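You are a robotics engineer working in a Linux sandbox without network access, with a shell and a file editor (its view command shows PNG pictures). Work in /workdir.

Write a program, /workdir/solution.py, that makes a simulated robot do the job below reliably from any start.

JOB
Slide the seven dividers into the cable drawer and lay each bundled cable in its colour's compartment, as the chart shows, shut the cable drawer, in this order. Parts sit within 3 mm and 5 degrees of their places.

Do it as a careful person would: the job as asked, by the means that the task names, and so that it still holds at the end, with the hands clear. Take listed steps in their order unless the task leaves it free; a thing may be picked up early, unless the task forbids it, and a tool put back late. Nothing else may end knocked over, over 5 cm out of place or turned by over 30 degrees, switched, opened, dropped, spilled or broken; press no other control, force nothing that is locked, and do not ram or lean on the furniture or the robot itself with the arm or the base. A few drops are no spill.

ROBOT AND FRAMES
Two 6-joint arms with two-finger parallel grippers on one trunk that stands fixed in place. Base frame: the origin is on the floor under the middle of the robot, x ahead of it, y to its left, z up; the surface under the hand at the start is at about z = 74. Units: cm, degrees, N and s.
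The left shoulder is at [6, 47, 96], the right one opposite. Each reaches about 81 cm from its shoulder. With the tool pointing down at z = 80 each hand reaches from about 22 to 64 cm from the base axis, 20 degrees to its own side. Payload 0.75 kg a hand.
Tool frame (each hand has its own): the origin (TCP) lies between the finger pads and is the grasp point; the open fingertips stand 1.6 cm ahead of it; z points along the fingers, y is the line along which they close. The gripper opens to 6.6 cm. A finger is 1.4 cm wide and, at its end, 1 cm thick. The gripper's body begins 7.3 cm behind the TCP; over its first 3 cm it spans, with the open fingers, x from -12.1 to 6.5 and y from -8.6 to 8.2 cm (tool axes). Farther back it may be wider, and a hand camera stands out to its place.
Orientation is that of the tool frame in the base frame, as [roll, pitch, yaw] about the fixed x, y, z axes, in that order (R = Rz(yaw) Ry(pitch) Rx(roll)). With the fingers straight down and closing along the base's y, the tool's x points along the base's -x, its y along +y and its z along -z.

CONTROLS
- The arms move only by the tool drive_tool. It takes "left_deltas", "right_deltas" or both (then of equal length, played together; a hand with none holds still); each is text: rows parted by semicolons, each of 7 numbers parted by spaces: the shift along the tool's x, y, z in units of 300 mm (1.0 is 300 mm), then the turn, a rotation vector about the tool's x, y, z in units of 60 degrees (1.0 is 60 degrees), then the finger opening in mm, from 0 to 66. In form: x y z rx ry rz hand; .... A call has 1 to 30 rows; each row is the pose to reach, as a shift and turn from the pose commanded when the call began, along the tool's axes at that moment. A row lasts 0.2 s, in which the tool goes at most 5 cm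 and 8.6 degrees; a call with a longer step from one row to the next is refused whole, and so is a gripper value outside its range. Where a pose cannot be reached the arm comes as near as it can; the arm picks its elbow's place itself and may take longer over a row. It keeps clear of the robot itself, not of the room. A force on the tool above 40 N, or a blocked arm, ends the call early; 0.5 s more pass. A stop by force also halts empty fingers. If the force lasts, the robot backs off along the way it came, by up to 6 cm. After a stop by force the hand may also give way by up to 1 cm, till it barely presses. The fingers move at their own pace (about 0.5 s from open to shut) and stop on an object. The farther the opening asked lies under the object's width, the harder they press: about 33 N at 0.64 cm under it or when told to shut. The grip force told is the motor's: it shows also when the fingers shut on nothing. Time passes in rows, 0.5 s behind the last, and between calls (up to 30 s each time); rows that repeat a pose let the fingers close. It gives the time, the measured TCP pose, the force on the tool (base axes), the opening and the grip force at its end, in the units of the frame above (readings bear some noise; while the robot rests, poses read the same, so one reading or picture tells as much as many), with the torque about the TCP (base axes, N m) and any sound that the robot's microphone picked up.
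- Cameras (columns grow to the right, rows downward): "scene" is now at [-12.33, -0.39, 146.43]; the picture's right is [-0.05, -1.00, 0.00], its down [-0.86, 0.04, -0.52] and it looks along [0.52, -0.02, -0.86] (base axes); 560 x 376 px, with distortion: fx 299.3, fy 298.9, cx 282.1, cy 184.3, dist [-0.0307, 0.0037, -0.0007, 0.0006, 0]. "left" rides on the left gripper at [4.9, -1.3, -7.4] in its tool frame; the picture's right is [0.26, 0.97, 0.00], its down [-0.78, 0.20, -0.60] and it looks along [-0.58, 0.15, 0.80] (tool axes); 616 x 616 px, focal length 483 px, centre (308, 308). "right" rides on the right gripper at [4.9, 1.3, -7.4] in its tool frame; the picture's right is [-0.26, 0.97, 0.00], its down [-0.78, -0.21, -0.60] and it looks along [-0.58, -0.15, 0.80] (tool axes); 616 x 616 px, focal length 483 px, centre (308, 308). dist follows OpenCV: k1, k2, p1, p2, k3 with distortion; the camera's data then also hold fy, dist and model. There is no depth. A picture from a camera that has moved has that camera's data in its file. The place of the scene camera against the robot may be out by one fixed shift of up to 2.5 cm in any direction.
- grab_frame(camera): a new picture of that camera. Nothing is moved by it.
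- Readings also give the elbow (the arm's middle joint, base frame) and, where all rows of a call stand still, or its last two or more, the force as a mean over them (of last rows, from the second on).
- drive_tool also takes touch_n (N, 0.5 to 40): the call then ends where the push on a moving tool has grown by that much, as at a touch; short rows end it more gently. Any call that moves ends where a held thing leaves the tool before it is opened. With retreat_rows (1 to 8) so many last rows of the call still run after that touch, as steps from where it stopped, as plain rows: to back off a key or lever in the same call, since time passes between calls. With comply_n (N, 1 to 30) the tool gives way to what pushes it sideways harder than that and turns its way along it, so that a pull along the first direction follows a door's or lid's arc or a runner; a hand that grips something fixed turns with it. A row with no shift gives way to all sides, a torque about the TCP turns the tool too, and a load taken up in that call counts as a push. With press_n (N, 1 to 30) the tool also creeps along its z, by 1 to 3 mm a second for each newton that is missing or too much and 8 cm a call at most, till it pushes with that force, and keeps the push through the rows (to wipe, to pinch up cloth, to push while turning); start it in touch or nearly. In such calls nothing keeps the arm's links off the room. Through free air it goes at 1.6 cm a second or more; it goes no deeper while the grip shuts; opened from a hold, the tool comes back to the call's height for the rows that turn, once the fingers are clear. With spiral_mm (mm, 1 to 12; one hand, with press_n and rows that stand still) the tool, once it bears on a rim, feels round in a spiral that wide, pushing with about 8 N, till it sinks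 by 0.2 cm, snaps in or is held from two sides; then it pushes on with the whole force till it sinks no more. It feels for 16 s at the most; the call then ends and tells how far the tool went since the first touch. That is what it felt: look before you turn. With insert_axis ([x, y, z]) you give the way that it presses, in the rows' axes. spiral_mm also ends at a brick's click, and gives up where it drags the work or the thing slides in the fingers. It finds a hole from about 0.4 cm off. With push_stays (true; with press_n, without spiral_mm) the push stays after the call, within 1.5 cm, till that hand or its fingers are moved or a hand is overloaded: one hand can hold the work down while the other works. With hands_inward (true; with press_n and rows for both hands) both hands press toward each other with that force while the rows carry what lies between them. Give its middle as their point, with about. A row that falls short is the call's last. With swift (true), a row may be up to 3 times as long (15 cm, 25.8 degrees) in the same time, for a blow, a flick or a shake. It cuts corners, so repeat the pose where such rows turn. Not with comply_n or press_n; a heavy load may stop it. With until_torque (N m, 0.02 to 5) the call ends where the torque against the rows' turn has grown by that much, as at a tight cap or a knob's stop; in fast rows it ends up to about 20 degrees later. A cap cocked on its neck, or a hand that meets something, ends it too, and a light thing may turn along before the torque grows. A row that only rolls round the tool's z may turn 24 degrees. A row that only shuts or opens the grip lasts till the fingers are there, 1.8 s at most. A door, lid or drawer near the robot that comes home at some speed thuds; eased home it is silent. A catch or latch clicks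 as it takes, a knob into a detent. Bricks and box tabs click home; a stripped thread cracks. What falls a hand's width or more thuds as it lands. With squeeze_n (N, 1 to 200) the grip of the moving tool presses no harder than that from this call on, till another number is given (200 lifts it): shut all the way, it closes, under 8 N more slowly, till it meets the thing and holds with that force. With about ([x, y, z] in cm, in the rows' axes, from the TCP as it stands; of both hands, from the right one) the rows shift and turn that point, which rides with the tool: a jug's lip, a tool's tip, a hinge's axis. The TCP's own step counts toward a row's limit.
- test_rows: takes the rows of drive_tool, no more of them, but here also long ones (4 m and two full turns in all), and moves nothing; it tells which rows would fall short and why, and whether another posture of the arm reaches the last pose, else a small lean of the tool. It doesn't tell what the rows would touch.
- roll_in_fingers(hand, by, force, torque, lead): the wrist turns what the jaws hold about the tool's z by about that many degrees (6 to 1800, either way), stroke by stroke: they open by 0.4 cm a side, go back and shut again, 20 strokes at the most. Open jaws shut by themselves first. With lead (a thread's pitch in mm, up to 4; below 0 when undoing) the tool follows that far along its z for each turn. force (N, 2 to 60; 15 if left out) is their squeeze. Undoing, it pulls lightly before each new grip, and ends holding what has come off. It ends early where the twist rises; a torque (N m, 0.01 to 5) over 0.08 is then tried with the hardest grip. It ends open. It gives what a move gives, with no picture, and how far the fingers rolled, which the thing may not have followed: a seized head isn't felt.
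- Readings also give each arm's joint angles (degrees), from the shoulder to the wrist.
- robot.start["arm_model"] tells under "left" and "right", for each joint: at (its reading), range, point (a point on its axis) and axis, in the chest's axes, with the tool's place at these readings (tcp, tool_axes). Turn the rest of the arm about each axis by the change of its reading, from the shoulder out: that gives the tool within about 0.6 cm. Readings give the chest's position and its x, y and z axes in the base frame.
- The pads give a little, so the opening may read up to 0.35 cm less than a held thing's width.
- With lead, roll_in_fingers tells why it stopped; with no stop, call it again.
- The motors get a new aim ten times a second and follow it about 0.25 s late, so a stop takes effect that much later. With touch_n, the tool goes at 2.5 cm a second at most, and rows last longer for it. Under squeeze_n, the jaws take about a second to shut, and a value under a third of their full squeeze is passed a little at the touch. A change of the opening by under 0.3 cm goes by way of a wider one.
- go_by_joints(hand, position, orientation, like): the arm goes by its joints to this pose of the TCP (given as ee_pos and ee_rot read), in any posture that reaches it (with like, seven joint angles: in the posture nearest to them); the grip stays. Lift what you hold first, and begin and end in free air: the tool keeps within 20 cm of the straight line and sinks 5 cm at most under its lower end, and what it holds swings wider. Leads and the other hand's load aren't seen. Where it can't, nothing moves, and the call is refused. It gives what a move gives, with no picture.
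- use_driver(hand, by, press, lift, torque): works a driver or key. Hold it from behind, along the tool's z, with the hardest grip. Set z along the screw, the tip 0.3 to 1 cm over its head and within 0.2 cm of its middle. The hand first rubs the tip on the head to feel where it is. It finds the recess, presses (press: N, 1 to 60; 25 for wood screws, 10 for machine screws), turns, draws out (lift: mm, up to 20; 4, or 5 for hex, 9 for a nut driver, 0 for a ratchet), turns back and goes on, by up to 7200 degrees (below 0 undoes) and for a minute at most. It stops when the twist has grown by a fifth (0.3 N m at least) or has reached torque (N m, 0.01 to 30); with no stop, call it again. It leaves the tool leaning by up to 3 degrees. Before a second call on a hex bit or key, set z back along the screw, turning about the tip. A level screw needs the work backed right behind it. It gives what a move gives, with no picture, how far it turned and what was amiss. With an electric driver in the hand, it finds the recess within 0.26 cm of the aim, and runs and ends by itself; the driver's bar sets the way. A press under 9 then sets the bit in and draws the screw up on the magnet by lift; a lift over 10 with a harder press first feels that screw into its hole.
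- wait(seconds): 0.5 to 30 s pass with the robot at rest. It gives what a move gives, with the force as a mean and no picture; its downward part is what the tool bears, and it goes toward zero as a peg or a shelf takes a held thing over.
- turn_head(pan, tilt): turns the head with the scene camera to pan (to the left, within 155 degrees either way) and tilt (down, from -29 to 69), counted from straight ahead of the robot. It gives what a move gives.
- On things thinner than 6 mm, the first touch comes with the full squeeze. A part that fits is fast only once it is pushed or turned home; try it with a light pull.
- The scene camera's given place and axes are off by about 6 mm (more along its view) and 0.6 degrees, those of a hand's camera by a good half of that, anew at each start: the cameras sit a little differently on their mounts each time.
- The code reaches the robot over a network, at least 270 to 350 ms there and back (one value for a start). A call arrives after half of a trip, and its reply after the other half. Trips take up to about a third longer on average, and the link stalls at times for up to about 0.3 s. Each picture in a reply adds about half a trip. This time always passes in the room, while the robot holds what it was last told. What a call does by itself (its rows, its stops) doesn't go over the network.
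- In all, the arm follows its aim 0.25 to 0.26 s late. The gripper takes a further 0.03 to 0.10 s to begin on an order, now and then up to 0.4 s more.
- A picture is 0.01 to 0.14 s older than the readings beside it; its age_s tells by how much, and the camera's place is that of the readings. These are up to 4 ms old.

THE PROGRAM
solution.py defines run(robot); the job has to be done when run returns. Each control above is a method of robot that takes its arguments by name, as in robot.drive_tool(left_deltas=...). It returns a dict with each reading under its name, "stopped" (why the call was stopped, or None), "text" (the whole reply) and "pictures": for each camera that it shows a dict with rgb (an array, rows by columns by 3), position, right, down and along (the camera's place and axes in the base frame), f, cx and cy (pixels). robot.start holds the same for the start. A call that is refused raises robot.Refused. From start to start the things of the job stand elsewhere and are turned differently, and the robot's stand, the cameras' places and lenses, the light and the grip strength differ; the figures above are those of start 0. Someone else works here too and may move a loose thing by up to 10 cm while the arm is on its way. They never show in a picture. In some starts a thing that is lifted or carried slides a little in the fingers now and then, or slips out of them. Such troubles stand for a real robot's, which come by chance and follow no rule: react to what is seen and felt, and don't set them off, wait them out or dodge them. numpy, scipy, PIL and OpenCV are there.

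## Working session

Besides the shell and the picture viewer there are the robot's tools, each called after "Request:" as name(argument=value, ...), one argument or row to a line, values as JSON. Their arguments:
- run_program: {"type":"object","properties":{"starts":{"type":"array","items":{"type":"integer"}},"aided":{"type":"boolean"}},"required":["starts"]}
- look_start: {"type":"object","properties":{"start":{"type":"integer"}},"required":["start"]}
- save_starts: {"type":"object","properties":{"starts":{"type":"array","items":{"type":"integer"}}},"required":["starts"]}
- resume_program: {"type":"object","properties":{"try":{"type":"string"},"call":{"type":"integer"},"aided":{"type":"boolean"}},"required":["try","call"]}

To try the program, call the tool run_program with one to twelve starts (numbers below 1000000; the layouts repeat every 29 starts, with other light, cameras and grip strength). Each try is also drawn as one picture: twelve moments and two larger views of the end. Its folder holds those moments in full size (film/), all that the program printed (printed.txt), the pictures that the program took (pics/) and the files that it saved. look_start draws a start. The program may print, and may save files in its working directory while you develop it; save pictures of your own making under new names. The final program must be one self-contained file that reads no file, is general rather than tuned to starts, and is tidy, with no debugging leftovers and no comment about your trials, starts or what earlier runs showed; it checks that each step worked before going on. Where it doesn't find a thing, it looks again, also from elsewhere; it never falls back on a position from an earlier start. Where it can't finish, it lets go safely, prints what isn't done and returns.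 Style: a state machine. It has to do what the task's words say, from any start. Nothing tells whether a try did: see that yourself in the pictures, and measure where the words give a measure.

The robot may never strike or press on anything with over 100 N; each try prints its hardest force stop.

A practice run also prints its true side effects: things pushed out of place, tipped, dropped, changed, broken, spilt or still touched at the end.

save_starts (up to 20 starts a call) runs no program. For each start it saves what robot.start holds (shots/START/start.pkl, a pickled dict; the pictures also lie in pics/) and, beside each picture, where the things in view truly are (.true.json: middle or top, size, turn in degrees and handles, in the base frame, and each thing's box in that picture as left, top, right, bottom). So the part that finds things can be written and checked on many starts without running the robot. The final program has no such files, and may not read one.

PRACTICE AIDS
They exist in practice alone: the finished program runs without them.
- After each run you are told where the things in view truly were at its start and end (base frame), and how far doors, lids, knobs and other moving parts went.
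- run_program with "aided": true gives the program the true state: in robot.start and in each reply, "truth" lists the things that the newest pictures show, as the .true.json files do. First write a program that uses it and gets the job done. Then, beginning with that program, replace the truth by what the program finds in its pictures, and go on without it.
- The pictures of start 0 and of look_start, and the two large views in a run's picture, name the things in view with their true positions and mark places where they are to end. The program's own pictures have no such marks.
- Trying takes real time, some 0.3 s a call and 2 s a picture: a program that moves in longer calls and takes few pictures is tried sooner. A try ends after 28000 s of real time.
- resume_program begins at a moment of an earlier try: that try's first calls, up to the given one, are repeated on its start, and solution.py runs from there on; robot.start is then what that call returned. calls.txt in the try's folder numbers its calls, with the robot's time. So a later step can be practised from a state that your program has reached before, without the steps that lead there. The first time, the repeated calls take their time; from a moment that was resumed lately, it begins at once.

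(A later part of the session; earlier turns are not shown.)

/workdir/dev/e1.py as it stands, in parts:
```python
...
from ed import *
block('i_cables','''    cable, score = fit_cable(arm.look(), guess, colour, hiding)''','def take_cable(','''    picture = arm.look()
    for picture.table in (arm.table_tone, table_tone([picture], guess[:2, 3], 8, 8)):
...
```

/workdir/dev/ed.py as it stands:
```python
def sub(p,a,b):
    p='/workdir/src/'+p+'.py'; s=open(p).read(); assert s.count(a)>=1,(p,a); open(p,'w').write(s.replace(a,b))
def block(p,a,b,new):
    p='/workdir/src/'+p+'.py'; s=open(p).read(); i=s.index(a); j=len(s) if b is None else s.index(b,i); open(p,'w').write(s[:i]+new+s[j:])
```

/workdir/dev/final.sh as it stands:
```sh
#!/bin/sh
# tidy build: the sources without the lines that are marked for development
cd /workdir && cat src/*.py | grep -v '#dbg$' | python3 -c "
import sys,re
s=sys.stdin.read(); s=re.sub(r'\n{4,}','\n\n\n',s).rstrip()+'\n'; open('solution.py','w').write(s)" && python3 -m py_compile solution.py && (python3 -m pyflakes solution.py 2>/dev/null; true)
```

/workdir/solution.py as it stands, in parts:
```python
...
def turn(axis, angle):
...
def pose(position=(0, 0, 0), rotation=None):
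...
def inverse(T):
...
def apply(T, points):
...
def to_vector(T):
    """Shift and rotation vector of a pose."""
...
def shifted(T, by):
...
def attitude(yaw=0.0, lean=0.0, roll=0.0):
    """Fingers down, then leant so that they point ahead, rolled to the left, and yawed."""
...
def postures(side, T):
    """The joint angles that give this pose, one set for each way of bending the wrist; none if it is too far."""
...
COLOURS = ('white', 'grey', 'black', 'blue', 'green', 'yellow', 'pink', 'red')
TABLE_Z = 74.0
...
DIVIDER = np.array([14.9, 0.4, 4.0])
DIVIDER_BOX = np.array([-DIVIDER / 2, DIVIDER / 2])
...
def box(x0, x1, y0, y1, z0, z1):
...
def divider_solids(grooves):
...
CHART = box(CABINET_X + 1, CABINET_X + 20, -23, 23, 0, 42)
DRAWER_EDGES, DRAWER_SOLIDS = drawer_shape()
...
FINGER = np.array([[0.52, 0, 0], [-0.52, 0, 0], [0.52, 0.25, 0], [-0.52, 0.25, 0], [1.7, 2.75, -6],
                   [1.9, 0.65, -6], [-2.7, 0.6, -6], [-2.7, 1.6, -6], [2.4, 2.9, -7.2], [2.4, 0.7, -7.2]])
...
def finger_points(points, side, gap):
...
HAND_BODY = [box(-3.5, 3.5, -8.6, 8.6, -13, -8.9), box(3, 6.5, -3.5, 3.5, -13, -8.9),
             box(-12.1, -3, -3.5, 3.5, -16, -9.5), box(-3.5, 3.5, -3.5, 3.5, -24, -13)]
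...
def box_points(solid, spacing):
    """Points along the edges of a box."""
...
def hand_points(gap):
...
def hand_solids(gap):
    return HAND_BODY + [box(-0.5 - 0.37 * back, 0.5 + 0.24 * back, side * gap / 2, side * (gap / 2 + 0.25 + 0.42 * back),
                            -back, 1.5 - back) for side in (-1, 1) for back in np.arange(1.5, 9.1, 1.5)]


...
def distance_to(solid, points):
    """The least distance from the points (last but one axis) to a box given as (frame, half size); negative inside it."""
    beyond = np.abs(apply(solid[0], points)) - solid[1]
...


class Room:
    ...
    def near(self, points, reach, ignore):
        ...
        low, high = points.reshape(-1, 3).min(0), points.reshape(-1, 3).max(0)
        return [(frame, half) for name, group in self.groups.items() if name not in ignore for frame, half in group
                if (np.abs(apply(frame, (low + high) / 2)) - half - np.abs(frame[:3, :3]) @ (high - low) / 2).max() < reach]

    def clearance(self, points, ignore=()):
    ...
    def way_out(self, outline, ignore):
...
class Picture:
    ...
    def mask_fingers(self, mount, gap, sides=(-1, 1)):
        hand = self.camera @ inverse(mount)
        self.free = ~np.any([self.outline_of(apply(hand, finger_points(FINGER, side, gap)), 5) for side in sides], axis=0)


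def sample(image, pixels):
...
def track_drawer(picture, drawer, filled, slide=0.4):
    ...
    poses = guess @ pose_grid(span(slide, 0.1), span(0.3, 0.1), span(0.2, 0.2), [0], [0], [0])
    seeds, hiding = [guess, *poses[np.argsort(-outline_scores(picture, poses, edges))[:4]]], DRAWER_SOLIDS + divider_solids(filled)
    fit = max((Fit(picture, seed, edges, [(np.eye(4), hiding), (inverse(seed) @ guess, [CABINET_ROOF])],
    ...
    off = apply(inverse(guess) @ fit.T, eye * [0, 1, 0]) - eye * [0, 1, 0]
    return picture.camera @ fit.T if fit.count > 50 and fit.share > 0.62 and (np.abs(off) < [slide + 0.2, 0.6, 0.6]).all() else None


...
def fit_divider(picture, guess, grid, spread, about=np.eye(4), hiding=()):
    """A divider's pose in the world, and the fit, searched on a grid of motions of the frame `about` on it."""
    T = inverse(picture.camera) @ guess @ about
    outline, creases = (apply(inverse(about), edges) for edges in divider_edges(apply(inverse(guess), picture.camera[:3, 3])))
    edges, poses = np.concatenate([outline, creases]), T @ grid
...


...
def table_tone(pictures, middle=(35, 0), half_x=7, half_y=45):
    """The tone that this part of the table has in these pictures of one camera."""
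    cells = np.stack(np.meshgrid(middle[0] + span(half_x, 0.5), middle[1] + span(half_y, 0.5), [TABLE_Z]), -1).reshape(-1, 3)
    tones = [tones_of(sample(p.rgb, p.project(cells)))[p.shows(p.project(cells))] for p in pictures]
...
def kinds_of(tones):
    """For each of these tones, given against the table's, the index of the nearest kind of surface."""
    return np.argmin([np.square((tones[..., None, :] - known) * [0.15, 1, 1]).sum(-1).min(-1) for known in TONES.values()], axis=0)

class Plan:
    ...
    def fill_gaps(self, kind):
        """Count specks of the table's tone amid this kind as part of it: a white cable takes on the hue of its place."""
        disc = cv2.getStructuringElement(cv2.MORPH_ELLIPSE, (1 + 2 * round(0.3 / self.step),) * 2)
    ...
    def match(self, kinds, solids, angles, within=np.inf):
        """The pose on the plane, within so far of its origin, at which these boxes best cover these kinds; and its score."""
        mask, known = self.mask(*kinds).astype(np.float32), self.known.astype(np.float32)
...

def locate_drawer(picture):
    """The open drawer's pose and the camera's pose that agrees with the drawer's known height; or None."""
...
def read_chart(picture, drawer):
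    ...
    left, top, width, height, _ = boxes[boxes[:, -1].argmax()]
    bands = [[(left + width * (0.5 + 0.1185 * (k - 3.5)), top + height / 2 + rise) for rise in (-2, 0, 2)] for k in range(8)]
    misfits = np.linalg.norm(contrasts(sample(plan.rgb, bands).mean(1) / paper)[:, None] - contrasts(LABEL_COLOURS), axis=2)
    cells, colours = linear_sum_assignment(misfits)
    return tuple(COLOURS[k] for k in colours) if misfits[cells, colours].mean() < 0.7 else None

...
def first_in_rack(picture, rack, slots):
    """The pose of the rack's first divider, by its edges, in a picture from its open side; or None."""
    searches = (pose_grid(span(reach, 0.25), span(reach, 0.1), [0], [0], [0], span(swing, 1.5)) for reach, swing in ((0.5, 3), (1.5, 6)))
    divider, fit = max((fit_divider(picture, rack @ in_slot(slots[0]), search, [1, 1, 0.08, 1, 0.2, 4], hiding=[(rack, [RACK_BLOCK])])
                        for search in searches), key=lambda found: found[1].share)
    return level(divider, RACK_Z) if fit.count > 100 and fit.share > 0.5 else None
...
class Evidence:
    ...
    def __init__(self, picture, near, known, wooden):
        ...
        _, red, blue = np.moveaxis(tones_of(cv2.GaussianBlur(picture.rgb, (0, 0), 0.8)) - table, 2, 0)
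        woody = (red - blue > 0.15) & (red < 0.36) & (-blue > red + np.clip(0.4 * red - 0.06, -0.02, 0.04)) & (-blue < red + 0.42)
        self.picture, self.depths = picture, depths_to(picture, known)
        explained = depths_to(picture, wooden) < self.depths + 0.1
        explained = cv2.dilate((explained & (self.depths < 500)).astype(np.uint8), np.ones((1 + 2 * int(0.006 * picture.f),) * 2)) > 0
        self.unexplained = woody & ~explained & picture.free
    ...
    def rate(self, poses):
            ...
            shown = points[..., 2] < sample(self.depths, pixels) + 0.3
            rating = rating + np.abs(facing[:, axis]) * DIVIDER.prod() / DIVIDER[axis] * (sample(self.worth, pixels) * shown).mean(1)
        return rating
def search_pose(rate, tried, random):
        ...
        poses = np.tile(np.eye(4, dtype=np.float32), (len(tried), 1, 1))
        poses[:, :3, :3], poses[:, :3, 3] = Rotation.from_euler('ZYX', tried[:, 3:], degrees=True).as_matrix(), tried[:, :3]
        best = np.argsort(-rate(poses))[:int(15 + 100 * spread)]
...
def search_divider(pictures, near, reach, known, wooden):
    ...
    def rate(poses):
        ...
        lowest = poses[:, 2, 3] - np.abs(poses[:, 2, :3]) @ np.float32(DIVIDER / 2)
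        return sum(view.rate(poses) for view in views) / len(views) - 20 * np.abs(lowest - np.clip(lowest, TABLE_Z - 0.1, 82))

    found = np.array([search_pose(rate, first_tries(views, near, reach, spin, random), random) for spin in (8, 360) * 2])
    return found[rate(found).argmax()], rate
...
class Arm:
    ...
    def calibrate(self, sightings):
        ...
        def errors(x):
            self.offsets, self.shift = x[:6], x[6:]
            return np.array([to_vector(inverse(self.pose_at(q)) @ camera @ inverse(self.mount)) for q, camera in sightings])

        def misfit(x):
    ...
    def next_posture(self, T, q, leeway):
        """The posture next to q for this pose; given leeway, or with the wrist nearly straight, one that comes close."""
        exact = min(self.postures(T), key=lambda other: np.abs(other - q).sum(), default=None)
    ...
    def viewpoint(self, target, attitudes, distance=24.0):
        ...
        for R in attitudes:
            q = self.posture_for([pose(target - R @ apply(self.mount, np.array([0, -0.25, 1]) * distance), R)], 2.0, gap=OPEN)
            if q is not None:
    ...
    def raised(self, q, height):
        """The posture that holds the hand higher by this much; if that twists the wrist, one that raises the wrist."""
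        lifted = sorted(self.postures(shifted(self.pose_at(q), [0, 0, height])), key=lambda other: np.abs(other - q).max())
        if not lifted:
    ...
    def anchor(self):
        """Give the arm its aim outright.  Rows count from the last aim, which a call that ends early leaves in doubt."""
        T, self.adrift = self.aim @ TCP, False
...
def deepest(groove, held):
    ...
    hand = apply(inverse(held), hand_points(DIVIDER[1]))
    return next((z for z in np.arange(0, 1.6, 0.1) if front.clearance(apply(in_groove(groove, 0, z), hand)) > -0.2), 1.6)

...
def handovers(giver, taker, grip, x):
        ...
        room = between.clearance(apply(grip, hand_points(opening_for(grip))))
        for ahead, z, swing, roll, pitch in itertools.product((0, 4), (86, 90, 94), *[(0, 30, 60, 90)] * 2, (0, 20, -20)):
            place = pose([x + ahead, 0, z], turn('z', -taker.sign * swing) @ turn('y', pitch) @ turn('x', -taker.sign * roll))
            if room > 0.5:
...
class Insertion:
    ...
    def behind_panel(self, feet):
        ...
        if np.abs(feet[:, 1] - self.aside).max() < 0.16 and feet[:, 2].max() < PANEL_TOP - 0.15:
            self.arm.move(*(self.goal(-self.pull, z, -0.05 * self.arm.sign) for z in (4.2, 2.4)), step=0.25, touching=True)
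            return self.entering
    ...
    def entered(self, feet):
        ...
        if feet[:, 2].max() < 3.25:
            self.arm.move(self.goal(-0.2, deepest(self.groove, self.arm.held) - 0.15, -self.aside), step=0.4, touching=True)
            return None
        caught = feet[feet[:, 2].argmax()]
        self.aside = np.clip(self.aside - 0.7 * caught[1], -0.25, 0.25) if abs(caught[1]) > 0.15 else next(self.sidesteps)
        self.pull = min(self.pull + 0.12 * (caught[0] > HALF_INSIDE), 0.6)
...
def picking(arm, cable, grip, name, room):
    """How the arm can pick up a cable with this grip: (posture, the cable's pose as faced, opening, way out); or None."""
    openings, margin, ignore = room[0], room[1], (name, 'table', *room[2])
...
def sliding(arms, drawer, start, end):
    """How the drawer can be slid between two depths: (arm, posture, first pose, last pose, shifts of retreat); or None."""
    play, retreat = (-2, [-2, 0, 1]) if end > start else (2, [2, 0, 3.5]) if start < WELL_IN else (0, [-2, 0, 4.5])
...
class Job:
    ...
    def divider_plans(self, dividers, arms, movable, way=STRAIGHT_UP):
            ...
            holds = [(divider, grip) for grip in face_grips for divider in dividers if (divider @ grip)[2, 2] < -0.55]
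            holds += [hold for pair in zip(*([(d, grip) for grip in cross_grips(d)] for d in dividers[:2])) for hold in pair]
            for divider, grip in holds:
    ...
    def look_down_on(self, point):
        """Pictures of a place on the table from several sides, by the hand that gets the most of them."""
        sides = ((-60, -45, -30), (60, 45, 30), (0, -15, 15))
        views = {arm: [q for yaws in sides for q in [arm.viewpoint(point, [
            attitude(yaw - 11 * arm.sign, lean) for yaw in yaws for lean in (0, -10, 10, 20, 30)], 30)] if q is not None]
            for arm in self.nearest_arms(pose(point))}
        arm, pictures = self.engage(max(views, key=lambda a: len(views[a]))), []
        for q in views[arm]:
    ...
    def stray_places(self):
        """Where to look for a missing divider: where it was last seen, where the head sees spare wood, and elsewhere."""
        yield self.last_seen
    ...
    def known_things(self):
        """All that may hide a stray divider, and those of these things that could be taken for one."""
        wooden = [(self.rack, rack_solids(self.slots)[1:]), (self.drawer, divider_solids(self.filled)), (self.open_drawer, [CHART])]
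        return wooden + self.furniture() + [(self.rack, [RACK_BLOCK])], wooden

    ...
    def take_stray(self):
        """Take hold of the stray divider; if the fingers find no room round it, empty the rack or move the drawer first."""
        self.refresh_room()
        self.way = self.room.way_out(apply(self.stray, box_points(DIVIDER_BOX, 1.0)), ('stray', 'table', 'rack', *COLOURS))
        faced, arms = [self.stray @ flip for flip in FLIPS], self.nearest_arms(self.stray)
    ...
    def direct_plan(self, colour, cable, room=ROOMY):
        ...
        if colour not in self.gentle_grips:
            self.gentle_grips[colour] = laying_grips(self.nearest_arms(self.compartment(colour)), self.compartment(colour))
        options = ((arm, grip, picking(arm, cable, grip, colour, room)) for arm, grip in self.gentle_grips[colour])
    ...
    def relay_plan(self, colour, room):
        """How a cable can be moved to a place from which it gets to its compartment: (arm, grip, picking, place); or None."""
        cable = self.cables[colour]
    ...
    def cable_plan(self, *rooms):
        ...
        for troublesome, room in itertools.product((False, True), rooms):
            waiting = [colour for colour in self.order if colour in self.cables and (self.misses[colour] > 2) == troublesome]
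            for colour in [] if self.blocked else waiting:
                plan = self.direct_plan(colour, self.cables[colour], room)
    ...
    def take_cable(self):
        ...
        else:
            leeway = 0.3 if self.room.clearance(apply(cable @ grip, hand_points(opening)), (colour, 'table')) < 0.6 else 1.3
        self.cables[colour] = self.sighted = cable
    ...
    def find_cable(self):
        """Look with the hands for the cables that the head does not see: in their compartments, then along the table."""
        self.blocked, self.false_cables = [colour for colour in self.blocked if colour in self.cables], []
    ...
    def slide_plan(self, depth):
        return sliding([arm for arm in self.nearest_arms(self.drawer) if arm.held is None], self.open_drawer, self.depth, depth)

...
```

```bash
cd /workdir && cat > dev/e_wrap.py <<'EOF'
import sys; sys.path.insert(0,'dev')
from ed import sub
sub('c_z_room','''    return HAND_BODY + [box(-0.5 - 0.37 * back, 0.5 + 0.24 * back, side * gap / 2, side * (gap / 2 + 0.25 + 0.42 * back),
                            -back, 1.5 - back) for side in (-1, 1) for back in np.arange(1.5, 9.1, 1.5)]''',
'''    return HAND_BODY + [box(-0.5 - 0.37 * back, 0.5 + 0.24 * back,
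                            side * gap / 2, side * (gap / 2 + 0.25 + 0.42 * back), -back, 1.5 - back)
                        for side in (-1, 1) for back in np.arange(1.5, 9.1, 1.5)]''')
sub('c_z_room','The least distance from the points (last but one axis) to a box given as (frame, half size); negative inside it.',
 'The least distance from the points (last but one axis) to a box (frame, half size); negative inside it.')
sub('c_z_room','''        return [(frame, half) for name, group in self.groups.items() if name not in ignore for frame, half in group
                if (np.abs(apply(frame, (low + high) / 2)) - half - np.abs(frame[:3, :3]) @ (high - low) / 2).max() < reach]''',
'''        middle, extent = (low + high) / 2, (high - low) / 2
        return [(frame, half) for name, group in self.groups.items() if name not in ignore for frame, half in group
                if (np.abs(apply(frame, middle)) - half - np.abs(frame[:3, :3]) @ extent).max() < reach]''')
sub('d_vision','''        self.free = ~np.any([self.outline_of(apply(hand, finger_points(FINGER, side, gap)), 5) for side in sides], axis=0)''',
'''        fingers = [self.outline_of(apply(hand, finger_points(FINGER, side, gap)), 5) for side in sides]
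        self.free = ~np.any(fingers, axis=0)''')
sub('e_drawer','''    seeds, hiding = [guess, *poses[np.argsort(-outline_scores(picture, poses, edges))[:4]]], DRAWER_SOLIDS + divider_solids(filled)''',
'''    seeds = [guess, *poses[np.argsort(-outline_scores(picture, poses, edges))[:4]]]
    hiding = DRAWER_SOLIDS + divider_solids(filled)''')
sub('e_drawer','''    return picture.camera @ fit.T if fit.count > 50 and fit.share > 0.62 and (np.abs(off) < [slide + 0.2, 0.6, 0.6]).all() else None''',
'''    close = (np.abs(off) < [slide + 0.2, 0.6, 0.6]).all()
    return picture.camera @ fit.T if fit.count > 50 and fit.share > 0.62 and close else None''')
sub('f_divider','''    T = inverse(picture.camera) @ guess @ about
    outline, creases = (apply(inverse(about), edges) for edges in divider_edges(apply(inverse(guess), picture.camera[:3, 3])))''',
'''    T, eye = inverse(picture.camera) @ guess @ about, apply(inverse(guess), picture.camera[:3, 3])
    outline, creases = (apply(inverse(about), edges) for edges in divider_edges(eye))''')
sub('f_z_colour','''    cells = np.stack(np.meshgrid(middle[0] + span(half_x, 0.5), middle[1] + span(half_y, 0.5), [TABLE_Z]), -1).reshape(-1, 3)''',
'''    grid = np.meshgrid(middle[0] + span(half_x, 0.5), middle[1] + span(half_y, 0.5), [TABLE_Z])
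    cells = np.stack(grid, -1).reshape(-1, 3)''')
sub('f_z_colour','''    return np.argmin([np.square((tones[..., None, :] - known) * [0.15, 1, 1]).sum(-1).min(-1) for known in TONES.values()], axis=0)''',
'''    misfits = [np.square((tones[..., None, :] - known) * [0.15, 1, 1]).sum(-1).min(-1) for known in TONES.values()]
    return np.argmin(misfits, axis=0)''')
sub('f_z_colour',"Count specks of the table's tone amid this kind as part of it: a white cable takes on the hue of its place.",
 "Count specks of the table's tone amid this kind as part of it: a white cable takes on its place's hue.")
sub('f_z_colour',"The pose on the plane, within so far of its origin, at which these boxes best cover these kinds; and its score.",
 "The pose, within so far of the plane's origin, at which these boxes best cover these kinds; and its score.")
sub('f_zz_scene','''    bands = [[(left + width * (0.5 + 0.1185 * (k - 3.5)), top + height / 2 + rise) for rise in (-2, 0, 2)] for k in range(8)]
    misfits = np.linalg.norm(contrasts(sample(plan.rgb, bands).mean(1) / paper)[:, None] - contrasts(LABEL_COLOURS), axis=2)''',
'''    bands = [[(left + width * (0.5 + 0.1185 * (k - 3.5)), top + height / 2 + rise) for rise in (-2, 0, 2)]
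             for k in range(len(COLOURS))]
    printed = sample(plan.rgb, bands).mean(1) / paper
    misfits = np.linalg.norm(contrasts(printed)[:, None] - contrasts(LABEL_COLOURS), axis=2)''')
sub('f_zz_scene','''    searches = (pose_grid(span(reach, 0.25), span(reach, 0.1), [0], [0], [0], span(swing, 1.5)) for reach, swing in ((0.5, 3), (1.5, 6)))
    divider, fit = max((fit_divider(picture, rack @ in_slot(slots[0]), search, [1, 1, 0.08, 1, 0.2, 4], hiding=[(rack, [RACK_BLOCK])])
                        for search in searches), key=lambda found: found[1].share)''',
'''    guess, hiding = rack @ in_slot(slots[0]), [(rack, [RACK_BLOCK])]
    searches = (pose_grid(span(reach, 0.25), span(reach, 0.1), [0], [0], [0], span(swing, 1.5))
                for reach, swing in ((0.5, 3), (1.5, 6)))
    fits = (fit_divider(picture, guess, search, [1, 1, 0.08, 1, 0.2, 4], hiding=hiding) for search in searches)
    divider, fit = max(fits, key=lambda found: found[1].share)''')
sub('f_zzz_stray','''        woody = (red - blue > 0.15) & (red < 0.36) & (-blue > red + np.clip(0.4 * red - 0.06, -0.02, 0.04)) & (-blue < red + 0.42)''',
'''        yellowish = (-blue > red + np.clip(0.4 * red - 0.06, -0.02, 0.04)) & (-blue < red + 0.42)
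        woody = (red - blue > 0.15) & (red < 0.36) & yellowish''')
sub('f_zzz_stray','''        explained = cv2.dilate((explained & (self.depths < 500)).astype(np.uint8), np.ones((1 + 2 * int(0.006 * picture.f),) * 2)) > 0''',
'''        around = np.ones((1 + 2 * int(0.006 * picture.f),) * 2)
        explained = cv2.dilate((explained & (self.depths < 500)).astype(np.uint8), around) > 0''')
sub('f_zzz_stray','''            rating = rating + np.abs(facing[:, axis]) * DIVIDER.prod() / DIVIDER[axis] * (sample(self.worth, pixels) * shown).mean(1)''',
'''            area = np.abs(facing[:, axis]) * DIVIDER.prod() / DIVIDER[axis]
            rating = rating + area * (sample(self.worth, pixels) * shown).mean(1)''')
sub('f_zzz_stray','''        poses[:, :3, :3], poses[:, :3, 3] = Rotation.from_euler('ZYX', tried[:, 3:], degrees=True).as_matrix(), tried[:, :3]''',
'''        poses[:, :3, :3] = Rotation.from_euler('ZYX', tried[:, 3:], degrees=True).as_matrix()
        poses[:, :3, 3] = tried[:, :3]''')
sub('f_zzz_stray','''        return sum(view.rate(poses) for view in views) / len(views) - 20 * np.abs(lowest - np.clip(lowest, TABLE_Z - 0.1, 82))

    found = np.array([search_pose(rate, first_tries(views, near, reach, spin, random), random) for spin in (8, 360) * 2])''',
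'''        unsupported = np.abs(lowest - np.clip(lowest, TABLE_Z - 0.1, 82))
        return sum(view.rate(poses) for view in views) / len(views) - 20 * unsupported

    found = np.array([search_pose(rate, first_tries(views, near, reach, spin, random), random)
                      for spin in (8, 360) * 2])''')
sub('g_arm','''            return np.array([to_vector(inverse(self.pose_at(q)) @ camera @ inverse(self.mount)) for q, camera in sightings])''',
'''            return np.array([to_vector(inverse(self.pose_at(q)) @ camera @ inverse(self.mount))
                             for q, camera in sightings])''')
sub('g_arm','The posture next to q for this pose; given leeway, or with the wrist nearly straight, one that comes close.',
 'The posture next to q for this pose; given leeway, or with the wrist nearly straight, one that is close.')
sub('g_arm','''            q = self.posture_for([pose(target - R @ apply(self.mount, np.array([0, -0.25, 1]) * distance), R)], 2.0, gap=OPEN)''',
'''            hand = pose(target - R @ apply(self.mount, np.array([0, -0.25, 1]) * distance), R)
            q = self.posture_for([hand], 2.0, gap=OPEN)''')
sub('g_arm','''        lifted = sorted(self.postures(shifted(self.pose_at(q), [0, 0, height])), key=lambda other: np.abs(other - q).max())''',
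'''        higher = shifted(self.pose_at(q), [0, 0, height])
        lifted = sorted(self.postures(higher), key=lambda other: np.abs(other - q).max())''')
sub('g_arm','Give the arm its aim outright.  Rows count from the last aim, which a call that ends early leaves in doubt.',
 'Give the arm its aim outright.  Rows count from the last aim, which a call cut short leaves in doubt.')
sub('h_dividers','''    return next((z for z in np.arange(0, 1.6, 0.1) if front.clearance(apply(in_groove(groove, 0, z), hand)) > -0.2), 1.6)''',
'''    free = (z for z in np.arange(0, 1.6, 0.1) if front.clearance(apply(in_groove(groove, 0, z), hand)) > -0.2)
    return next(free, 1.6)''')
sub('h_dividers','''        for ahead, z, swing, roll, pitch in itertools.product((0, 4), (86, 90, 94), *[(0, 30, 60, 90)] * 2, (0, 20, -20)):
            place = pose([x + ahead, 0, z], turn('z', -taker.sign * swing) @ turn('y', pitch) @ turn('x', -taker.sign * roll))''',
'''        choices = itertools.product((0, 4), (86, 90, 94), (0, 30, 60, 90), (0, 30, 60, 90), (0, 20, -20))
        for ahead, z, swing, roll, pitch in choices:
            rotation = turn('z', -taker.sign * swing) @ turn('y', pitch) @ turn('x', -taker.sign * roll)
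            place = pose([x + ahead, 0, z], rotation)''')
sub('h_dividers','''            self.arm.move(*(self.goal(-self.pull, z, -0.05 * self.arm.sign) for z in (4.2, 2.4)), step=0.25, touching=True)''',
'''            goals = [self.goal(-self.pull, z, -0.05 * self.arm.sign) for z in (4.2, 2.4)]
            self.arm.move(*goals, step=0.25, touching=True)''')
sub('h_dividers','''            self.arm.move(self.goal(-0.2, deepest(self.groove, self.arm.held) - 0.15, -self.aside), step=0.4, touching=True)''',
'''            home = self.goal(-0.2, deepest(self.groove, self.arm.held) - 0.15, -self.aside)
            self.arm.move(home, step=0.4, touching=True)''')
sub('h_dividers','''        self.aside = np.clip(self.aside - 0.7 * caught[1], -0.25, 0.25) if abs(caught[1]) > 0.15 else next(self.sidesteps)''',
'''        if abs(caught[1]) > 0.15:
            self.aside = np.clip(self.aside - 0.7 * caught[1], -0.25, 0.25)
        else:
            self.aside = next(self.sidesteps)''')
sub('i_cables',"How the arm can pick up a cable with this grip: (posture, the cable's pose as faced, opening, way out); or None.",
 "How the arm can pick up a cable with this grip: (posture, cable's pose as faced, opening, way out); or None.")
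sub('i_cables',"How the drawer can be slid between two depths: (arm, posture, first pose, last pose, shifts of retreat); or None.",
 "How to slide the drawer between two depths: (arm, posture, first pose, last pose, shifts of retreat); or None.")
sub('j_job','''            holds += [hold for pair in zip(*([(d, grip) for grip in cross_grips(d)] for d in dividers[:2])) for hold in pair]''',
'''            astride = ([(divider, grip) for grip in cross_grips(divider)] for divider in dividers[:2])
            holds += [hold for pair in zip(*astride) for hold in pair]''')
sub('j_job','''        sides = ((-60, -45, -30), (60, 45, 30), (0, -15, 15))
        views = {arm: [q for yaws in sides for q in [arm.viewpoint(point, [
            attitude(yaw - 11 * arm.sign, lean) for yaw in yaws for lean in (0, -10, 10, 20, 30)], 30)] if q is not None]
            for arm in self.nearest_arms(pose(point))}
''','''        def viewpoints(arm):
            for yaws in ((-60, -45, -30), (60, 45, 30), (0, -15, 15)):
                attitudes = [attitude(yaw - 11 * arm.sign, lean) for yaw in yaws for lean in (0, -10, 10, 20, 30)]
                yield arm.viewpoint(point, attitudes, 30)

        views = {arm: [q for q in viewpoints(arm) if q is not None] for arm in self.nearest_arms(pose(point))}
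''')
sub('j_job',"Where to look for a missing divider: where it was last seen, where the head sees spare wood, and elsewhere.",
 "Where to look for a missing divider: where it was last seen, where the head sees spare wood, elsewhere.")
sub('j_job','''        wooden = [(self.rack, rack_solids(self.slots)[1:]), (self.drawer, divider_solids(self.filled)), (self.open_drawer, [CHART])]''',
'''        wooden = [(self.rack, rack_solids(self.slots)[1:]), (self.drawer, divider_solids(self.filled)),
                  (self.open_drawer, [CHART])]''')
sub('j_job',"Take hold of the stray divider; if the fingers find no room round it, empty the rack or move the drawer first.",
 "Take hold of the stray divider; if there is no room round it, empty the rack or move the drawer first.")
sub('j_job','''        self.way = self.room.way_out(apply(self.stray, box_points(DIVIDER_BOX, 1.0)), ('stray', 'table', 'rack', *COLOURS))''',
'''        outline = apply(self.stray, box_points(DIVIDER_BOX, 1.0))
        self.way = self.room.way_out(outline, ('stray', 'table', 'rack', *COLOURS))''')
sub('j_job','''            self.gentle_grips[colour] = laying_grips(self.nearest_arms(self.compartment(colour)), self.compartment(colour))''',
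'''            place = self.compartment(colour)
            self.gentle_grips[colour] = laying_grips(self.nearest_arms(place), place)''')
sub('j_job',"How a cable can be moved to a place from which it gets to its compartment: (arm, grip, picking, place); or None.",
 "How to move a cable to a place from which it gets to its compartment: (arm, grip, picking, place); or None.")
sub('j_job','''            waiting = [colour for colour in self.order if colour in self.cables and (self.misses[colour] > 2) == troublesome]''',
'''            waiting = [colour for colour in self.order
                       if colour in self.cables and (self.misses[colour] > 2) == troublesome]''')
sub('j_job','''            leeway = 0.3 if self.room.clearance(apply(cable @ grip, hand_points(opening)), (colour, 'table')) < 0.6 else 1.3''',
'''            room = self.room.clearance(apply(cable @ grip, hand_points(opening)), (colour, 'table'))
            leeway = 0.3 if room < 0.6 else 1.3''')
sub('j_job',"Look with the hands for the cables that the head does not see: in their compartments, then along the table.",
 "Look with the hands for cables that the head does not see: in their compartments, then along the table.")
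sub('j_job','''        return sliding([arm for arm in self.nearest_arms(self.drawer) if arm.held is None], self.open_drawer, self.depth, depth)''',
'''        free = [arm for arm in self.nearest_arms(self.drawer) if arm.held is None]
        return sliding(free, self.open_drawer, self.depth, depth)''')
EOF
python3 dev/e_wrap.py && sh dev/final.sh && awk 'length($0)>120 {print NR": "$0}' solution.py; wc -l solution.py; grep -n "log(\|dump(\|truth\|dbg\|open(" solution.py; python3 - <<'EOF'
import random
random.seed(777)
need=[0,2,4,6,8,10,12,14,15,16,18,21,22,24,25,27,28]
out=[]
for l in need:
    while True:
        s=random.randrange(3000,1000000)
        if s%29==l: out.append(s); break
print(out)
print([random.randrange(3000,1000000) for _ in range(24)])
EOF
```

```text
2202:         """How to move a cable to a place from which it gets to its compartment: (arm, grip, picking, place); or None."""
2430 solution.py
544:    shades = np.log(picture.rgb + 15)
598:    shades = np.log(rgb + 6)
2382:    def reopen(self):
[475165, 14444, 565243, 845385, 93765, 151100, 75876, 833706, 735368, 905425, 480867, 668616, 851520, 542527, 465272, 241771, 127193]
[205532, 502646, 848947, 646951, 694514, 782885, 284090, 803348, 400634, 757358, 928907, 743354, 854742, 272103, 196602, 512560, 886405, 80809, 79658, 992551, 366900, 618392, 302174, 795875]
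```

```bash
cd /workdir && python3 - <<'EOF'
import sys; sys.path.insert(0,'dev')
from ed import sub
sub('j_job',"How to move a cable to a place from which it gets to its compartment: (arm, grip, picking, place); or None.",
 "How to move a cable to where it gets to its compartment from: (arm, grip, picking, place); or None.")
EOF
sh dev/final.sh && awk 'length($0)>120 {print NR": "$0}' solution.py; cp -r src keep/src_050; cp solution.py keep/solution_050.py; tail -12 solution.py; md5sum solution.py
```

```text
    def give_up(self):
        """Lay down whatever is held and stand clear."""
        for arm in sorted(self.arms, key=lambda a: a is not self.arm):
            if arm.held is not None and arm.gap > 0.1:
                self.put_down(arm)
            arm.park()
        return None


def run(robot):
    Job(robot).run()
de49f4bfe01aa42315ce4f7c911b6ed7  solution.py
```

Request:
run_program(
  starts=[475165,14444,565243,845385,93765,151100,75876,833706,735368,905425,480867,668616],
  aided=false,
)

```text
start 475165: the program ran to its end; ended at 1055 s after 483 calls; force stops 0; side effects: none; picture: runs/050_start475165/film.png
truly, at the start (base frame, cm): divider middle [35.3, -31.3, 76.6], turned -68.0 degrees; divider middle [36.5, -34.1, 76.6], turned -68.0 degrees; divider middle [37.7, -37.0, 76.6], turned -68.0 degrees; divider middle [38.9, -39.9, 76.6], turned -68.0 degrees; divider middle [40.0, -42.7, 76.6], turned -68.0 degrees; divider middle [41.2, -45.6, 76.6], turned -68.0 degrees; divider middle [42.4, -48.5, 76.6], turned -68.0 degrees; bundled cable middle [43.8, -2.3, 75.1], turned 103.0 degrees; bundled cable middle [37.0, -24.3, 75.1], turned 7.0 degrees; bundled cable middle [33.8, 38.1, 75.1], turned -102.0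 degrees; bundled cable middle [36.1, -15.2, 75.1], turned 168.0 degrees; bundled cable middle [36.0, 8.8, 75.1], turned -168.0 degrees; bundled cable middle [42.5, 22.6, 75.1], turned -152.0 degrees; bundled cable middle [29.9, -2.6, 75.1], turned -70.0 degrees; bundled cable middle [45.7, 41.1, 75.1], turned 167.0 degrees; cable drawer middle [53.4, -6.5, 77.1], slid to 17.0 (shut 0.0, open 17.0)
truly, at the end (base frame, cm): 
truly, parts that move: cable drawer slides from 0 (shut) to 170 (open) mm: 170 at the start, 93.1 to 170 on the way, 157.8 at the end
Done.

start 14444: the program ran to its end; ended at 1013 s after 463 calls; force stops 0; side effects: none; picture: runs/050_start14444/film.png
truly, at the start (base frame, cm): divider middle [36.4, -31.4, 76.6], turned -82.0 degrees; divider middle [36.8, -34.5, 76.6], turned -82.0 degrees; divider middle [37.3, -37.5, 76.6], turned -82.0 degrees; divider middle [37.8, -40.6, 76.6], turned -82.0 degrees; divider middle [38.2, -43.7, 76.6], turned -82.0 degrees; divider middle [38.7, -46.7, 76.6], turned -82.0 degrees; divider middle [39.1, -49.8, 76.6], turned -82.0 degrees; bundled cable middle [38.7, -5.6, 75.1], turned -167.0 degrees; bundled cable middle [38.6, -21.6, 75.1], turned -17.0 degrees; bundled cable middle [38.3, 29.7, 75.1], turned 7.0 degrees; bundled cable middle [35.4, -11.5, 75.1], turned -177.0 degrees; bundled cable middle [40.2, 5.5, 75.1], turned -21.0 degrees; bundled cable middle [29.2, 12.8, 75.1], turned 82.0 degrees; bundled cable middle [39.7, 18.7, 75.1], turned -58.0 degrees; bundled cable middle [45.2, 40.2, 75.1], turned 158.0 degrees; cable drawer middle [53.4, -6.5, 77.1], slid to 17.0 (shut 0.0, open 17.0)
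truly, at the end (base frame, cm): bundled cable middle [72.0, -26.7, 76.9], turned -179.0 degrees; cable drawer middle [70.4, -6.5, 77.1], slid to -0.0 (shut 0.0, open 17.0); slotted block middle [37.8, -40.1, 74.9], turned -83.0 degrees; gadget plug middle [44.4, 64.7, 74.4], turned -90.0 degrees
truly, parts that move: cable drawer slides from 0 (shut) to 170 (open) mm: 170 at the start, -0 to 170 on the way, -0 at the end
Done.

start 565243: the program ran to its end; ended at 1084 s after 490 calls; force stops 0; side effects: none; picture: runs/050_start565243/film.png
truly, at the start (base frame, cm): divider middle [36.8, -29.1, 76.6], turned -83.0 degrees; divider middle [37.2, -32.2, 76.6], turned -83.0 degrees; divider middle [37.6, -35.2, 76.6], turned -83.0 degrees; divider middle [37.9, -38.3, 76.6], turned -83.0 degrees; divider middle [38.3, -41.4, 76.6], turned -83.0 degrees; divider middle [38.7, -44.5, 76.6], turned -83.0 degrees; divider middle [39.1, -47.5, 76.6], turned -83.0 degrees; bundled cable middle [44.4, -12.8, 75.1], turned 176.0 degrees; bundled cable middle [49.3, -25.7, 75.1], turned 94.0 degrees; bundled cable middle [45.3, 37.5, 75.1], turned -130.0 degrees; bundled cable middle [36.5, -21.9, 75.1], turned 172.0 degrees; bundled cable middle [38.4, 12.3, 75.1], turned 44.0 degrees; bundled cable middle [35.3, 24.1, 75.1], turned -1.0 degrees; bundled cable middle [38.8, -4.4, 75.1], turned -163.0 degrees; bundled cable middle [49.5, 7.6, 75.1], turned 91.0 degrees; cable drawer middle [58.4, -11.5, 77.1], slid to 17.0 (shut 0.0, open 17.0)
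truly, at the end (base frame, cm): 
truly, parts that move: cable drawer slides from 0 (shut) to 170 (open) mm: 170 at the start, 1.1 to 170 on the way, 1.1 at the end
Done.

start 845385: the program ran to its end; ended at 1327 s after 578 calls; force stops 0; side effects: none; picture: runs/050_start845385/film.png
truly, at the start (base frame, cm): divider middle [38.3, -15.4, 76.6], turned -82.0 degrees; divider middle [38.7, -18.5, 76.6], turned -82.0 degrees; divider middle [39.1, -21.6, 76.6], turned -82.0 degrees; divider middle [39.5, -24.6, 76.6], turned -82.0 degrees; divider middle [39.9, -27.7, 76.6], turned -82.0 degrees; divider middle [40.4, -30.8, 76.6], turned -82.0 degrees; divider middle [40.8, -33.9, 76.6], turned -82.0 degrees; bundled cable middle [34.0, 19.4, 75.1], turned -154.0 degrees; bundled cable middle [38.8, -7.5, 75.1], turned 24.0 degrees; bundled cable middle [46.4, 42.0, 75.1], turned 85.0 degrees; bundled cable middle [46.3, 7.9, 75.1], turned 163.0 degrees; bundled cable middle [33.4, 51.0, 75.1], turned 111.0 degrees; bundled cable middle [35.4, 36.7, 75.1], turned 149.0 degrees; bundled cable middle [43.5, 18.7, 75.1], turned -97.0 degrees; bundled cable middle [49.4, 28.2, 75.1], turned -88.0 degrees; cable drawer middle [58.4, 8.5, 77.1], slid to 17.0 (shut 0.0, open 17.0)
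truly, at the end (base frame, cm): 
truly, parts that move: cable drawer slides from 0 (shut) to 170 (open) mm: 170 at the start, 4.7 to 170 on the way, 4.7 at the end
Done.

start 93765: the program ran to its end; ended at 1079 s after 480 calls; force stops 0; side effects: none; picture: runs/050_start93765/film.png
truly, at the start (base frame, cm): divider middle [36.3, -20.0, 76.6], turned -97.0 degrees; divider middle [36.0, -23.1, 76.6], turned -97.0 degrees; divider middle [35.6, -26.1, 76.6], turned -97.0 degrees; divider middle [35.2, -29.2, 76.6], turned -97.0 degrees; divider middle [34.8, -32.3, 76.6], turned -97.0 degrees; divider middle [34.5, -35.4, 76.6], turned -97.0 degrees; divider middle [34.1, -38.5, 76.6], turned -97.0 degrees; bundled cable middle [29.9, 13.0, 75.1], turned -131.0 degrees; bundled cable middle [32.0, -10.3, 75.1], turned 28.0 degrees; bundled cable middle [31.0, 49.3, 75.1], turned -6.0 degrees; bundled cable middle [34.0, 2.4, 75.1], turned -1.0 degrees; bundled cable middle [41.9, 15.5, 75.1], turned 137.0 degrees; bundled cable middle [32.6, 31.3, 75.1], turned -5.0 degrees; bundled cable middle [49.8, 38.3, 75.1], turned -113.0 degrees; bundled cable middle [39.4, 25.0, 75.1], turned -2.0 degrees; cable drawer middle [53.4, 3.5, 77.1], slid to 17.0 (shut 0.0, open 17.0)
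truly, at the end (base frame, cm): divider middle [72.2, 21.5, 77.8], turned 90.0 degrees; bundled cable middle [71.5, 24.4, 76.9], turned -1.0 degrees; bundled cable middle [72.3, 18.4, 76.9], turned -2.0 degrees; bundled cable middle [71.7, -17.1, 76.9], turned 2.0 degrees; cable drawer middle [70.4, 3.5, 77.1], slid to -0.0 (shut 0.0, open 17.0); slotted block middle [35.3, -29.1, 74.9], turned -97.0 degrees
truly, parts that move: cable drawer slides from 0 (shut) to 170 (open) mm: 170 at the start, -0 to 170 on the way, -0 at the end
Done.

start 151100: the program ran to its end; ended at 1092 s after 500 calls; force stops 0; side effects: none; picture: runs/050_start151100/film.png
truly, at the start (base frame, cm): divider middle [32.4, -19.3, 76.6], turned -65.0 degrees; divider middle [33.7, -22.1, 76.6], turned -65.0 degrees; divider middle [35.0, -24.9, 76.6], turned -65.0 degrees; divider middle [36.4, -27.7, 76.6], turned -65.0 degrees; divider middle [37.7, -30.5, 76.6], turned -65.0 degrees; divider middle [39.0, -33.3, 76.6], turned -65.0 degrees; divider middle [40.4, -36.1, 76.6], turned -65.0 degrees; bundled cable middle [37.5, 5.5, 75.1], turned -11.0 degrees; bundled cable middle [36.1, -10.1, 75.1], turned -13.0 degrees; bundled cable middle [41.8, 45.7, 75.1], turned 160.0 degrees; bundled cable middle [32.2, -2.8, 75.1], turned 173.0 degrees; bundled cable middle [40.9, 15.9, 75.1], turned 177.0 degrees; bundled cable middle [33.4, 37.5, 75.1], turned -11.0 degrees; bundled cable middle [28.4, 13.8, 75.1], turned 97.0 degrees; bundled cable middle [31.8, 25.5, 75.1], turned 38.0 degrees; cable drawer middle [53.4, 3.5, 77.1], slid to 17.0 (shut 0.0, open 17.0)
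truly, at the end (base frame, cm): bundled cable middle [71.7, -17.4, 76.9], turned -1.0 degrees; cable drawer middle [70.4, 3.5, 77.1], slid to -0.0 (shut 0.0, open 17.0); slotted block middle [36.0, -27.1, 74.9], turned -65.0 degrees
truly, parts that move: cable drawer slides from 0 (shut) to 170 (open) mm: 170 at the start, -0 to 170 on the way, -0 at the end
Done.

start 75876: the program ran to its end; ended at 1078 s after 502 calls; force stops 0; side effects: none; picture: runs/050_start75876/film.png
truly, at the start (base frame, cm): divider middle [42.0, -35.0, 76.6], turned -68.0 degrees; divider middle [43.1, -37.9, 76.6], turned -68.0 degrees; divider middle [44.3, -40.8, 76.6], turned -68.0 degrees; divider middle [45.4, -43.6, 76.6], turned -68.0 degrees; divider middle [46.6, -46.5, 76.6], turned -68.0 degrees; divider middle [47.7, -49.4, 76.6], turned -68.0 degrees; divider middle [48.9, -52.3, 76.6], turned -68.0 degrees; bundled cable middle [39.7, -9.2, 75.1], turned 171.0 degrees; bundled cable middle [45.8, -26.3, 75.1], turned 7.0 degrees; bundled cable middle [31.4, 33.3, 75.1], turned 67.0 degrees; bundled cable middle [41.4, -18.9, 75.1], turned 6.0 degrees; bundled cable middle [45.3, 7.7, 75.1], turned 4.0 degrees; bundled cable middle [36.8, 15.1, 75.1], turned 18.0 degrees; bundled cable middle [35.0, -0.4, 75.1], turned -26.0 degrees; bundled cable middle [41.3, 29.7, 75.1], turned -135.0 degrees; cable drawer middle [58.4, -11.5, 77.1], slid to 17.0 (shut 0.0, open 17.0)
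truly, at the end (base frame, cm): bundled cable middle [76.8, -32.4, 76.9], turned 180.0 degrees; cable drawer middle [75.4, -11.5, 77.1], slid to -0.0 (shut 0.0, open 17.0); slotted block middle [45.5, -43.6, 74.9], turned -70.0 degrees; gadget plug middle [49.5, 59.7, 74.4], turned -90.0 degrees
truly, parts that move: cable drawer slides from 0 (shut) to 170 (open) mm: 170 at the start, -0 to 170 on the way, -0 at the end
Done.

start 833706: the program ran to its end; ended at 1046 s after 461 calls; force stops 0; side effects: none; picture: runs/050_start833706/film.png
truly, at the start (base frame, cm): divider middle [36.3, -28.4, 76.6], turned -87.0 degrees; divider middle [36.4, -31.5, 76.6], turned -87.0 degrees; divider middle [36.6, -34.5, 76.6], turned -87.0 degrees; divider middle [36.7, -37.6, 76.6], turned -87.0 degrees; divider middle [36.9, -40.7, 76.6], turned -87.0 degrees; divider middle [37.0, -43.8, 76.6], turned -87.0 degrees; divider middle [37.2, -46.9, 76.6], turned -87.0 degrees; bundled cable middle [39.9, 8.5, 75.1], turned -139.0 degrees; bundled cable middle [29.3, -8.3, 75.1], turned 62.0 degrees; bundled cable middle [31.4, 31.5, 75.1], turned 16.0 degrees; bundled cable middle [35.3, -22.7, 75.1], turned 177.0 degrees; bundled cable middle [40.8, 44.3, 75.1], turned 7.0 degrees; bundled cable middle [32.7, 23.8, 75.1], turned 18.0 degrees; bundled cable middle [34.4, 0.6, 75.1], turned 175.0 degrees; bundled cable middle [51.7, 21.5, 75.1], turned 150.0 degrees; cable drawer middle [53.4, -6.5, 77.1], slid to 17.0 (shut 0.0, open 17.0)
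truly, at the end (base frame, cm): divider middle [72.2, 11.5, 77.8], turned -90.0 degrees; bundled cable middle [71.7, 14.3, 76.9], turned -175.0 degrees; bundled cable middle [71.5, -27.3, 76.9], turned -178.0 degrees; cable drawer middle [70.4, -6.5, 77.1], slid to -0.0 (shut 0.0, open 17.0); slotted block middle [36.9, -37.2, 74.9], turned -89.0 degrees; gadget plug middle [44.4, 64.7, 74.4], turned -90.0 degrees
truly, parts that move: cable drawer slides from 0 (shut) to 170 (open) mm: 170 at the start, -0 to 170 on the way, -0 at the end
Done.

start 735368: the program ran to its end; ended at 1128 s after 505 calls; force stops 0; side effects: none; picture: runs/050_start735368/film.png
truly, at the start (base frame, cm): divider middle [33.3, -8.2, 76.6], turned -64.0 degrees; divider middle [34.7, -10.9, 76.6], turned -64.0 degrees; divider middle [36.1, -13.7, 76.6], turned -64.0 degrees; divider middle [37.4, -16.5, 76.6], turned -64.0 degrees; divider middle [38.8, -19.3, 76.6], turned -64.0 degrees; divider middle [40.2, -22.1, 76.6], turned -64.0 degrees; divider middle [41.6, -24.8, 76.6], turned -64.0 degrees; bundled cable middle [32.7, 15.2, 75.1], turned -170.0 degrees; bundled cable middle [39.5, 1.6, 75.1], turned 8.0 degrees; bundled cable middle [47.5, 57.4, 75.1], turned 19.0 degrees; bundled cable middle [36.9, 7.7, 75.1], turned 170.0 degrees; bundled cable middle [30.7, 27.2, 75.1], turned 180.0 degrees; bundled cable middle [45.0, 45.4, 75.1], turned 3.0 degrees; bundled cable middle [33.6, 20.5, 75.1], turned 180.0 degrees; bundled cable middle [39.7, 35.8, 75.1], turned 4.0 degrees; cable drawer middle [53.4, 13.5, 77.1], slid to 17.0 (shut 0.0, open 17.0)
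truly, at the end (base frame, cm): 
truly, parts that move: cable drawer slides from 0 (shut) to 170 (open) mm: 170 at the start, 170 to 170 on the way, 170 at the end
hand_over: the left arm cannot get there
lift_divider: the right hand lost what it held
take_cable: the fingers missed the cable
Done.

start 905425: the program ran to its end; ended at 1016 s after 454 calls; force stops 0; side effects: none; picture: runs/050_start905425/film.png
truly, at the start (base frame, cm): divider middle [33.5, -21.6, 76.6], turned -75.0 degrees; divider middle [34.4, -24.6, 76.6], turned -75.0 degrees; divider middle [35.2, -27.6, 76.6], turned -75.0 degrees; divider middle [36.0, -30.6, 76.6], turned -75.0 degrees; divider middle [36.8, -33.6, 76.6], turned -75.0 degrees; divider middle [37.6, -36.6, 76.6], turned -75.0 degrees; divider middle [38.4, -39.6, 76.6], turned -75.0 degrees; bundled cable middle [32.8, -6.7, 75.1], turned -168.0 degrees; bundled cable middle [29.5, 4.4, 75.1], turned -58.0 degrees; bundled cable middle [34.1, 30.4, 75.1], turned 147.0 degrees; bundled cable middle [40.2, -14.4, 75.1], turned 174.0 degrees; bundled cable middle [41.2, 13.1, 75.1], turned 48.0 degrees; bundled cable middle [29.7, 16.9, 75.1], turned -100.0 degrees; bundled cable middle [43.6, -4.3, 75.1], turned -105.0 degrees; bundled cable middle [40.8, 43.2, 75.1], turned 122.0 degrees; cable drawer middle [53.4, -6.5, 77.1], slid to 17.0 (shut 0.0, open 17.0)
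truly, at the end (base frame, cm): bundled cable middle [71.6, -27.2, 76.9], turned 0.0 degrees; cable drawer middle [70.4, -6.5, 77.1], slid to -0.0 (shut 0.0, open 17.0); slotted block middle [35.9, -30.3, 74.9], turned -76.0 degrees; gadget plug middle [44.5, 64.7, 74.4], turned -90.0 degrees
truly, parts that move: cable drawer slides from 0 (shut) to 170 (open) mm: 170 at the start, -0 to 170 on the way, -0 at the end
Done.

start 480867: the program ran to its end; ended at 973 s after 431 calls; force stops 0; side effects: none; picture: runs/050_start480867/film.png
truly, at the start (base frame, cm): divider middle [34.4, -27.3, 76.6], turned -82.0 degrees; divider middle [34.9, -30.4, 76.6], turned -82.0 degrees; divider middle [35.3, -33.5, 76.6], turned -82.0 degrees; divider middle [35.7, -36.5, 76.6], turned -82.0 degrees; divider middle [36.2, -39.6, 76.6], turned -82.0 degrees; divider middle [36.6, -42.7, 76.6], turned -82.0 degrees; divider middle [37.0, -45.7, 76.6], turned -82.0 degrees; bundled cable middle [37.2, -5.2, 75.1], turned -170.0 degrees; bundled cable middle [32.9, -20.9, 75.1], turned -4.0 degrees; bundled cable middle [37.5, 17.9, 75.1], turned -119.0 degrees; bundled cable middle [38.4, -12.0, 75.1], turned 178.0 degrees; bundled cable middle [28.9, 10.7, 75.1], turned -80.0 degrees; bundled cable middle [31.0, 45.7, 75.1], turned 107.0 degrees; bundled cable middle [34.3, 30.7, 75.1], turned -123.0 degrees; bundled cable middle [38.8, 3.9, 75.1], turned 29.0 degrees; cable drawer middle [53.4, -6.5, 77.1], slid to 17.0 (shut 0.0, open 17.0)
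truly, at the end (base frame, cm): bundled cable middle [71.7, -21.3, 76.9], turned -178.0 degrees; cable drawer middle [70.4, -6.5, 77.1], slid to -0.0 (shut 0.0, open 17.0); slotted block middle [35.8, -35.9, 74.9], turned -84.0 degrees; gadget plug middle [44.4, 64.7, 74.4], turned -90.0 degrees
truly, parts that move: cable drawer slides from 0 (shut) to 170 (open) mm: 170 at the start, -0 to 170 on the way, -0 at the end
Done.

start 668616: the program ran to its end; ended at 1251 s after 561 calls; force stops 0; side effects: none; picture: runs/050_start668616/film.png
truly, at the start (base frame, cm): divider middle [32.7, -26.9, 76.6], turned -81.0 degrees; divider middle [33.2, -29.9, 76.6], turned -81.0 degrees; divider middle [33.6, -33.0, 76.6], turned -81.0 degrees; divider middle [34.1, -36.0, 76.6], turned -81.0 degrees; divider middle [34.6, -39.1, 76.6], turned -81.0 degrees; divider middle [35.0, -42.2, 76.6], turned -81.0 degrees; divider middle [35.5, -45.2, 76.6], turned -81.0 degrees; bundled cable middle [26.8, -3.4, 75.1], turned -85.0 degrees; bundled cable middle [40.1, -52.1, 75.1], turned -4.0 degrees; bundled cable middle [49.4, 27.2, 75.1], turned 125.0 degrees; bundled cable middle [37.1, -14.8, 75.1], turned -179.0 degrees; bundled cable middle [38.8, 11.8, 75.1], turned -64.0 degrees; bundled cable middle [35.9, 38.9, 75.1], turned -78.0 degrees; bundled cable middle [38.1, -3.1, 75.1], turned 159.0 degrees; bundled cable middle [37.5, 24.3, 75.1], turned -163.0 degrees; cable drawer middle [53.4, -6.5, 77.1], slid to 17.0 (shut 0.0, open 17.0)
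truly, at the end (base frame, cm): bundled cable middle [72.0, -27.5, 76.9], turned -179.0 degrees; cable drawer middle [70.4, -6.5, 77.1], slid to -0.0 (shut 0.0, open 17.0); slotted block middle [34.1, -36.1, 74.9], turned -81.0 degrees; gadget plug middle [44.4, 64.7, 74.4], turned -90.0 degrees
truly, parts that move: cable drawer slides from 0 (shut) to 170 (open) mm: 170 at the start, -0 to 170 on the way, -0 at the end
Done.
```

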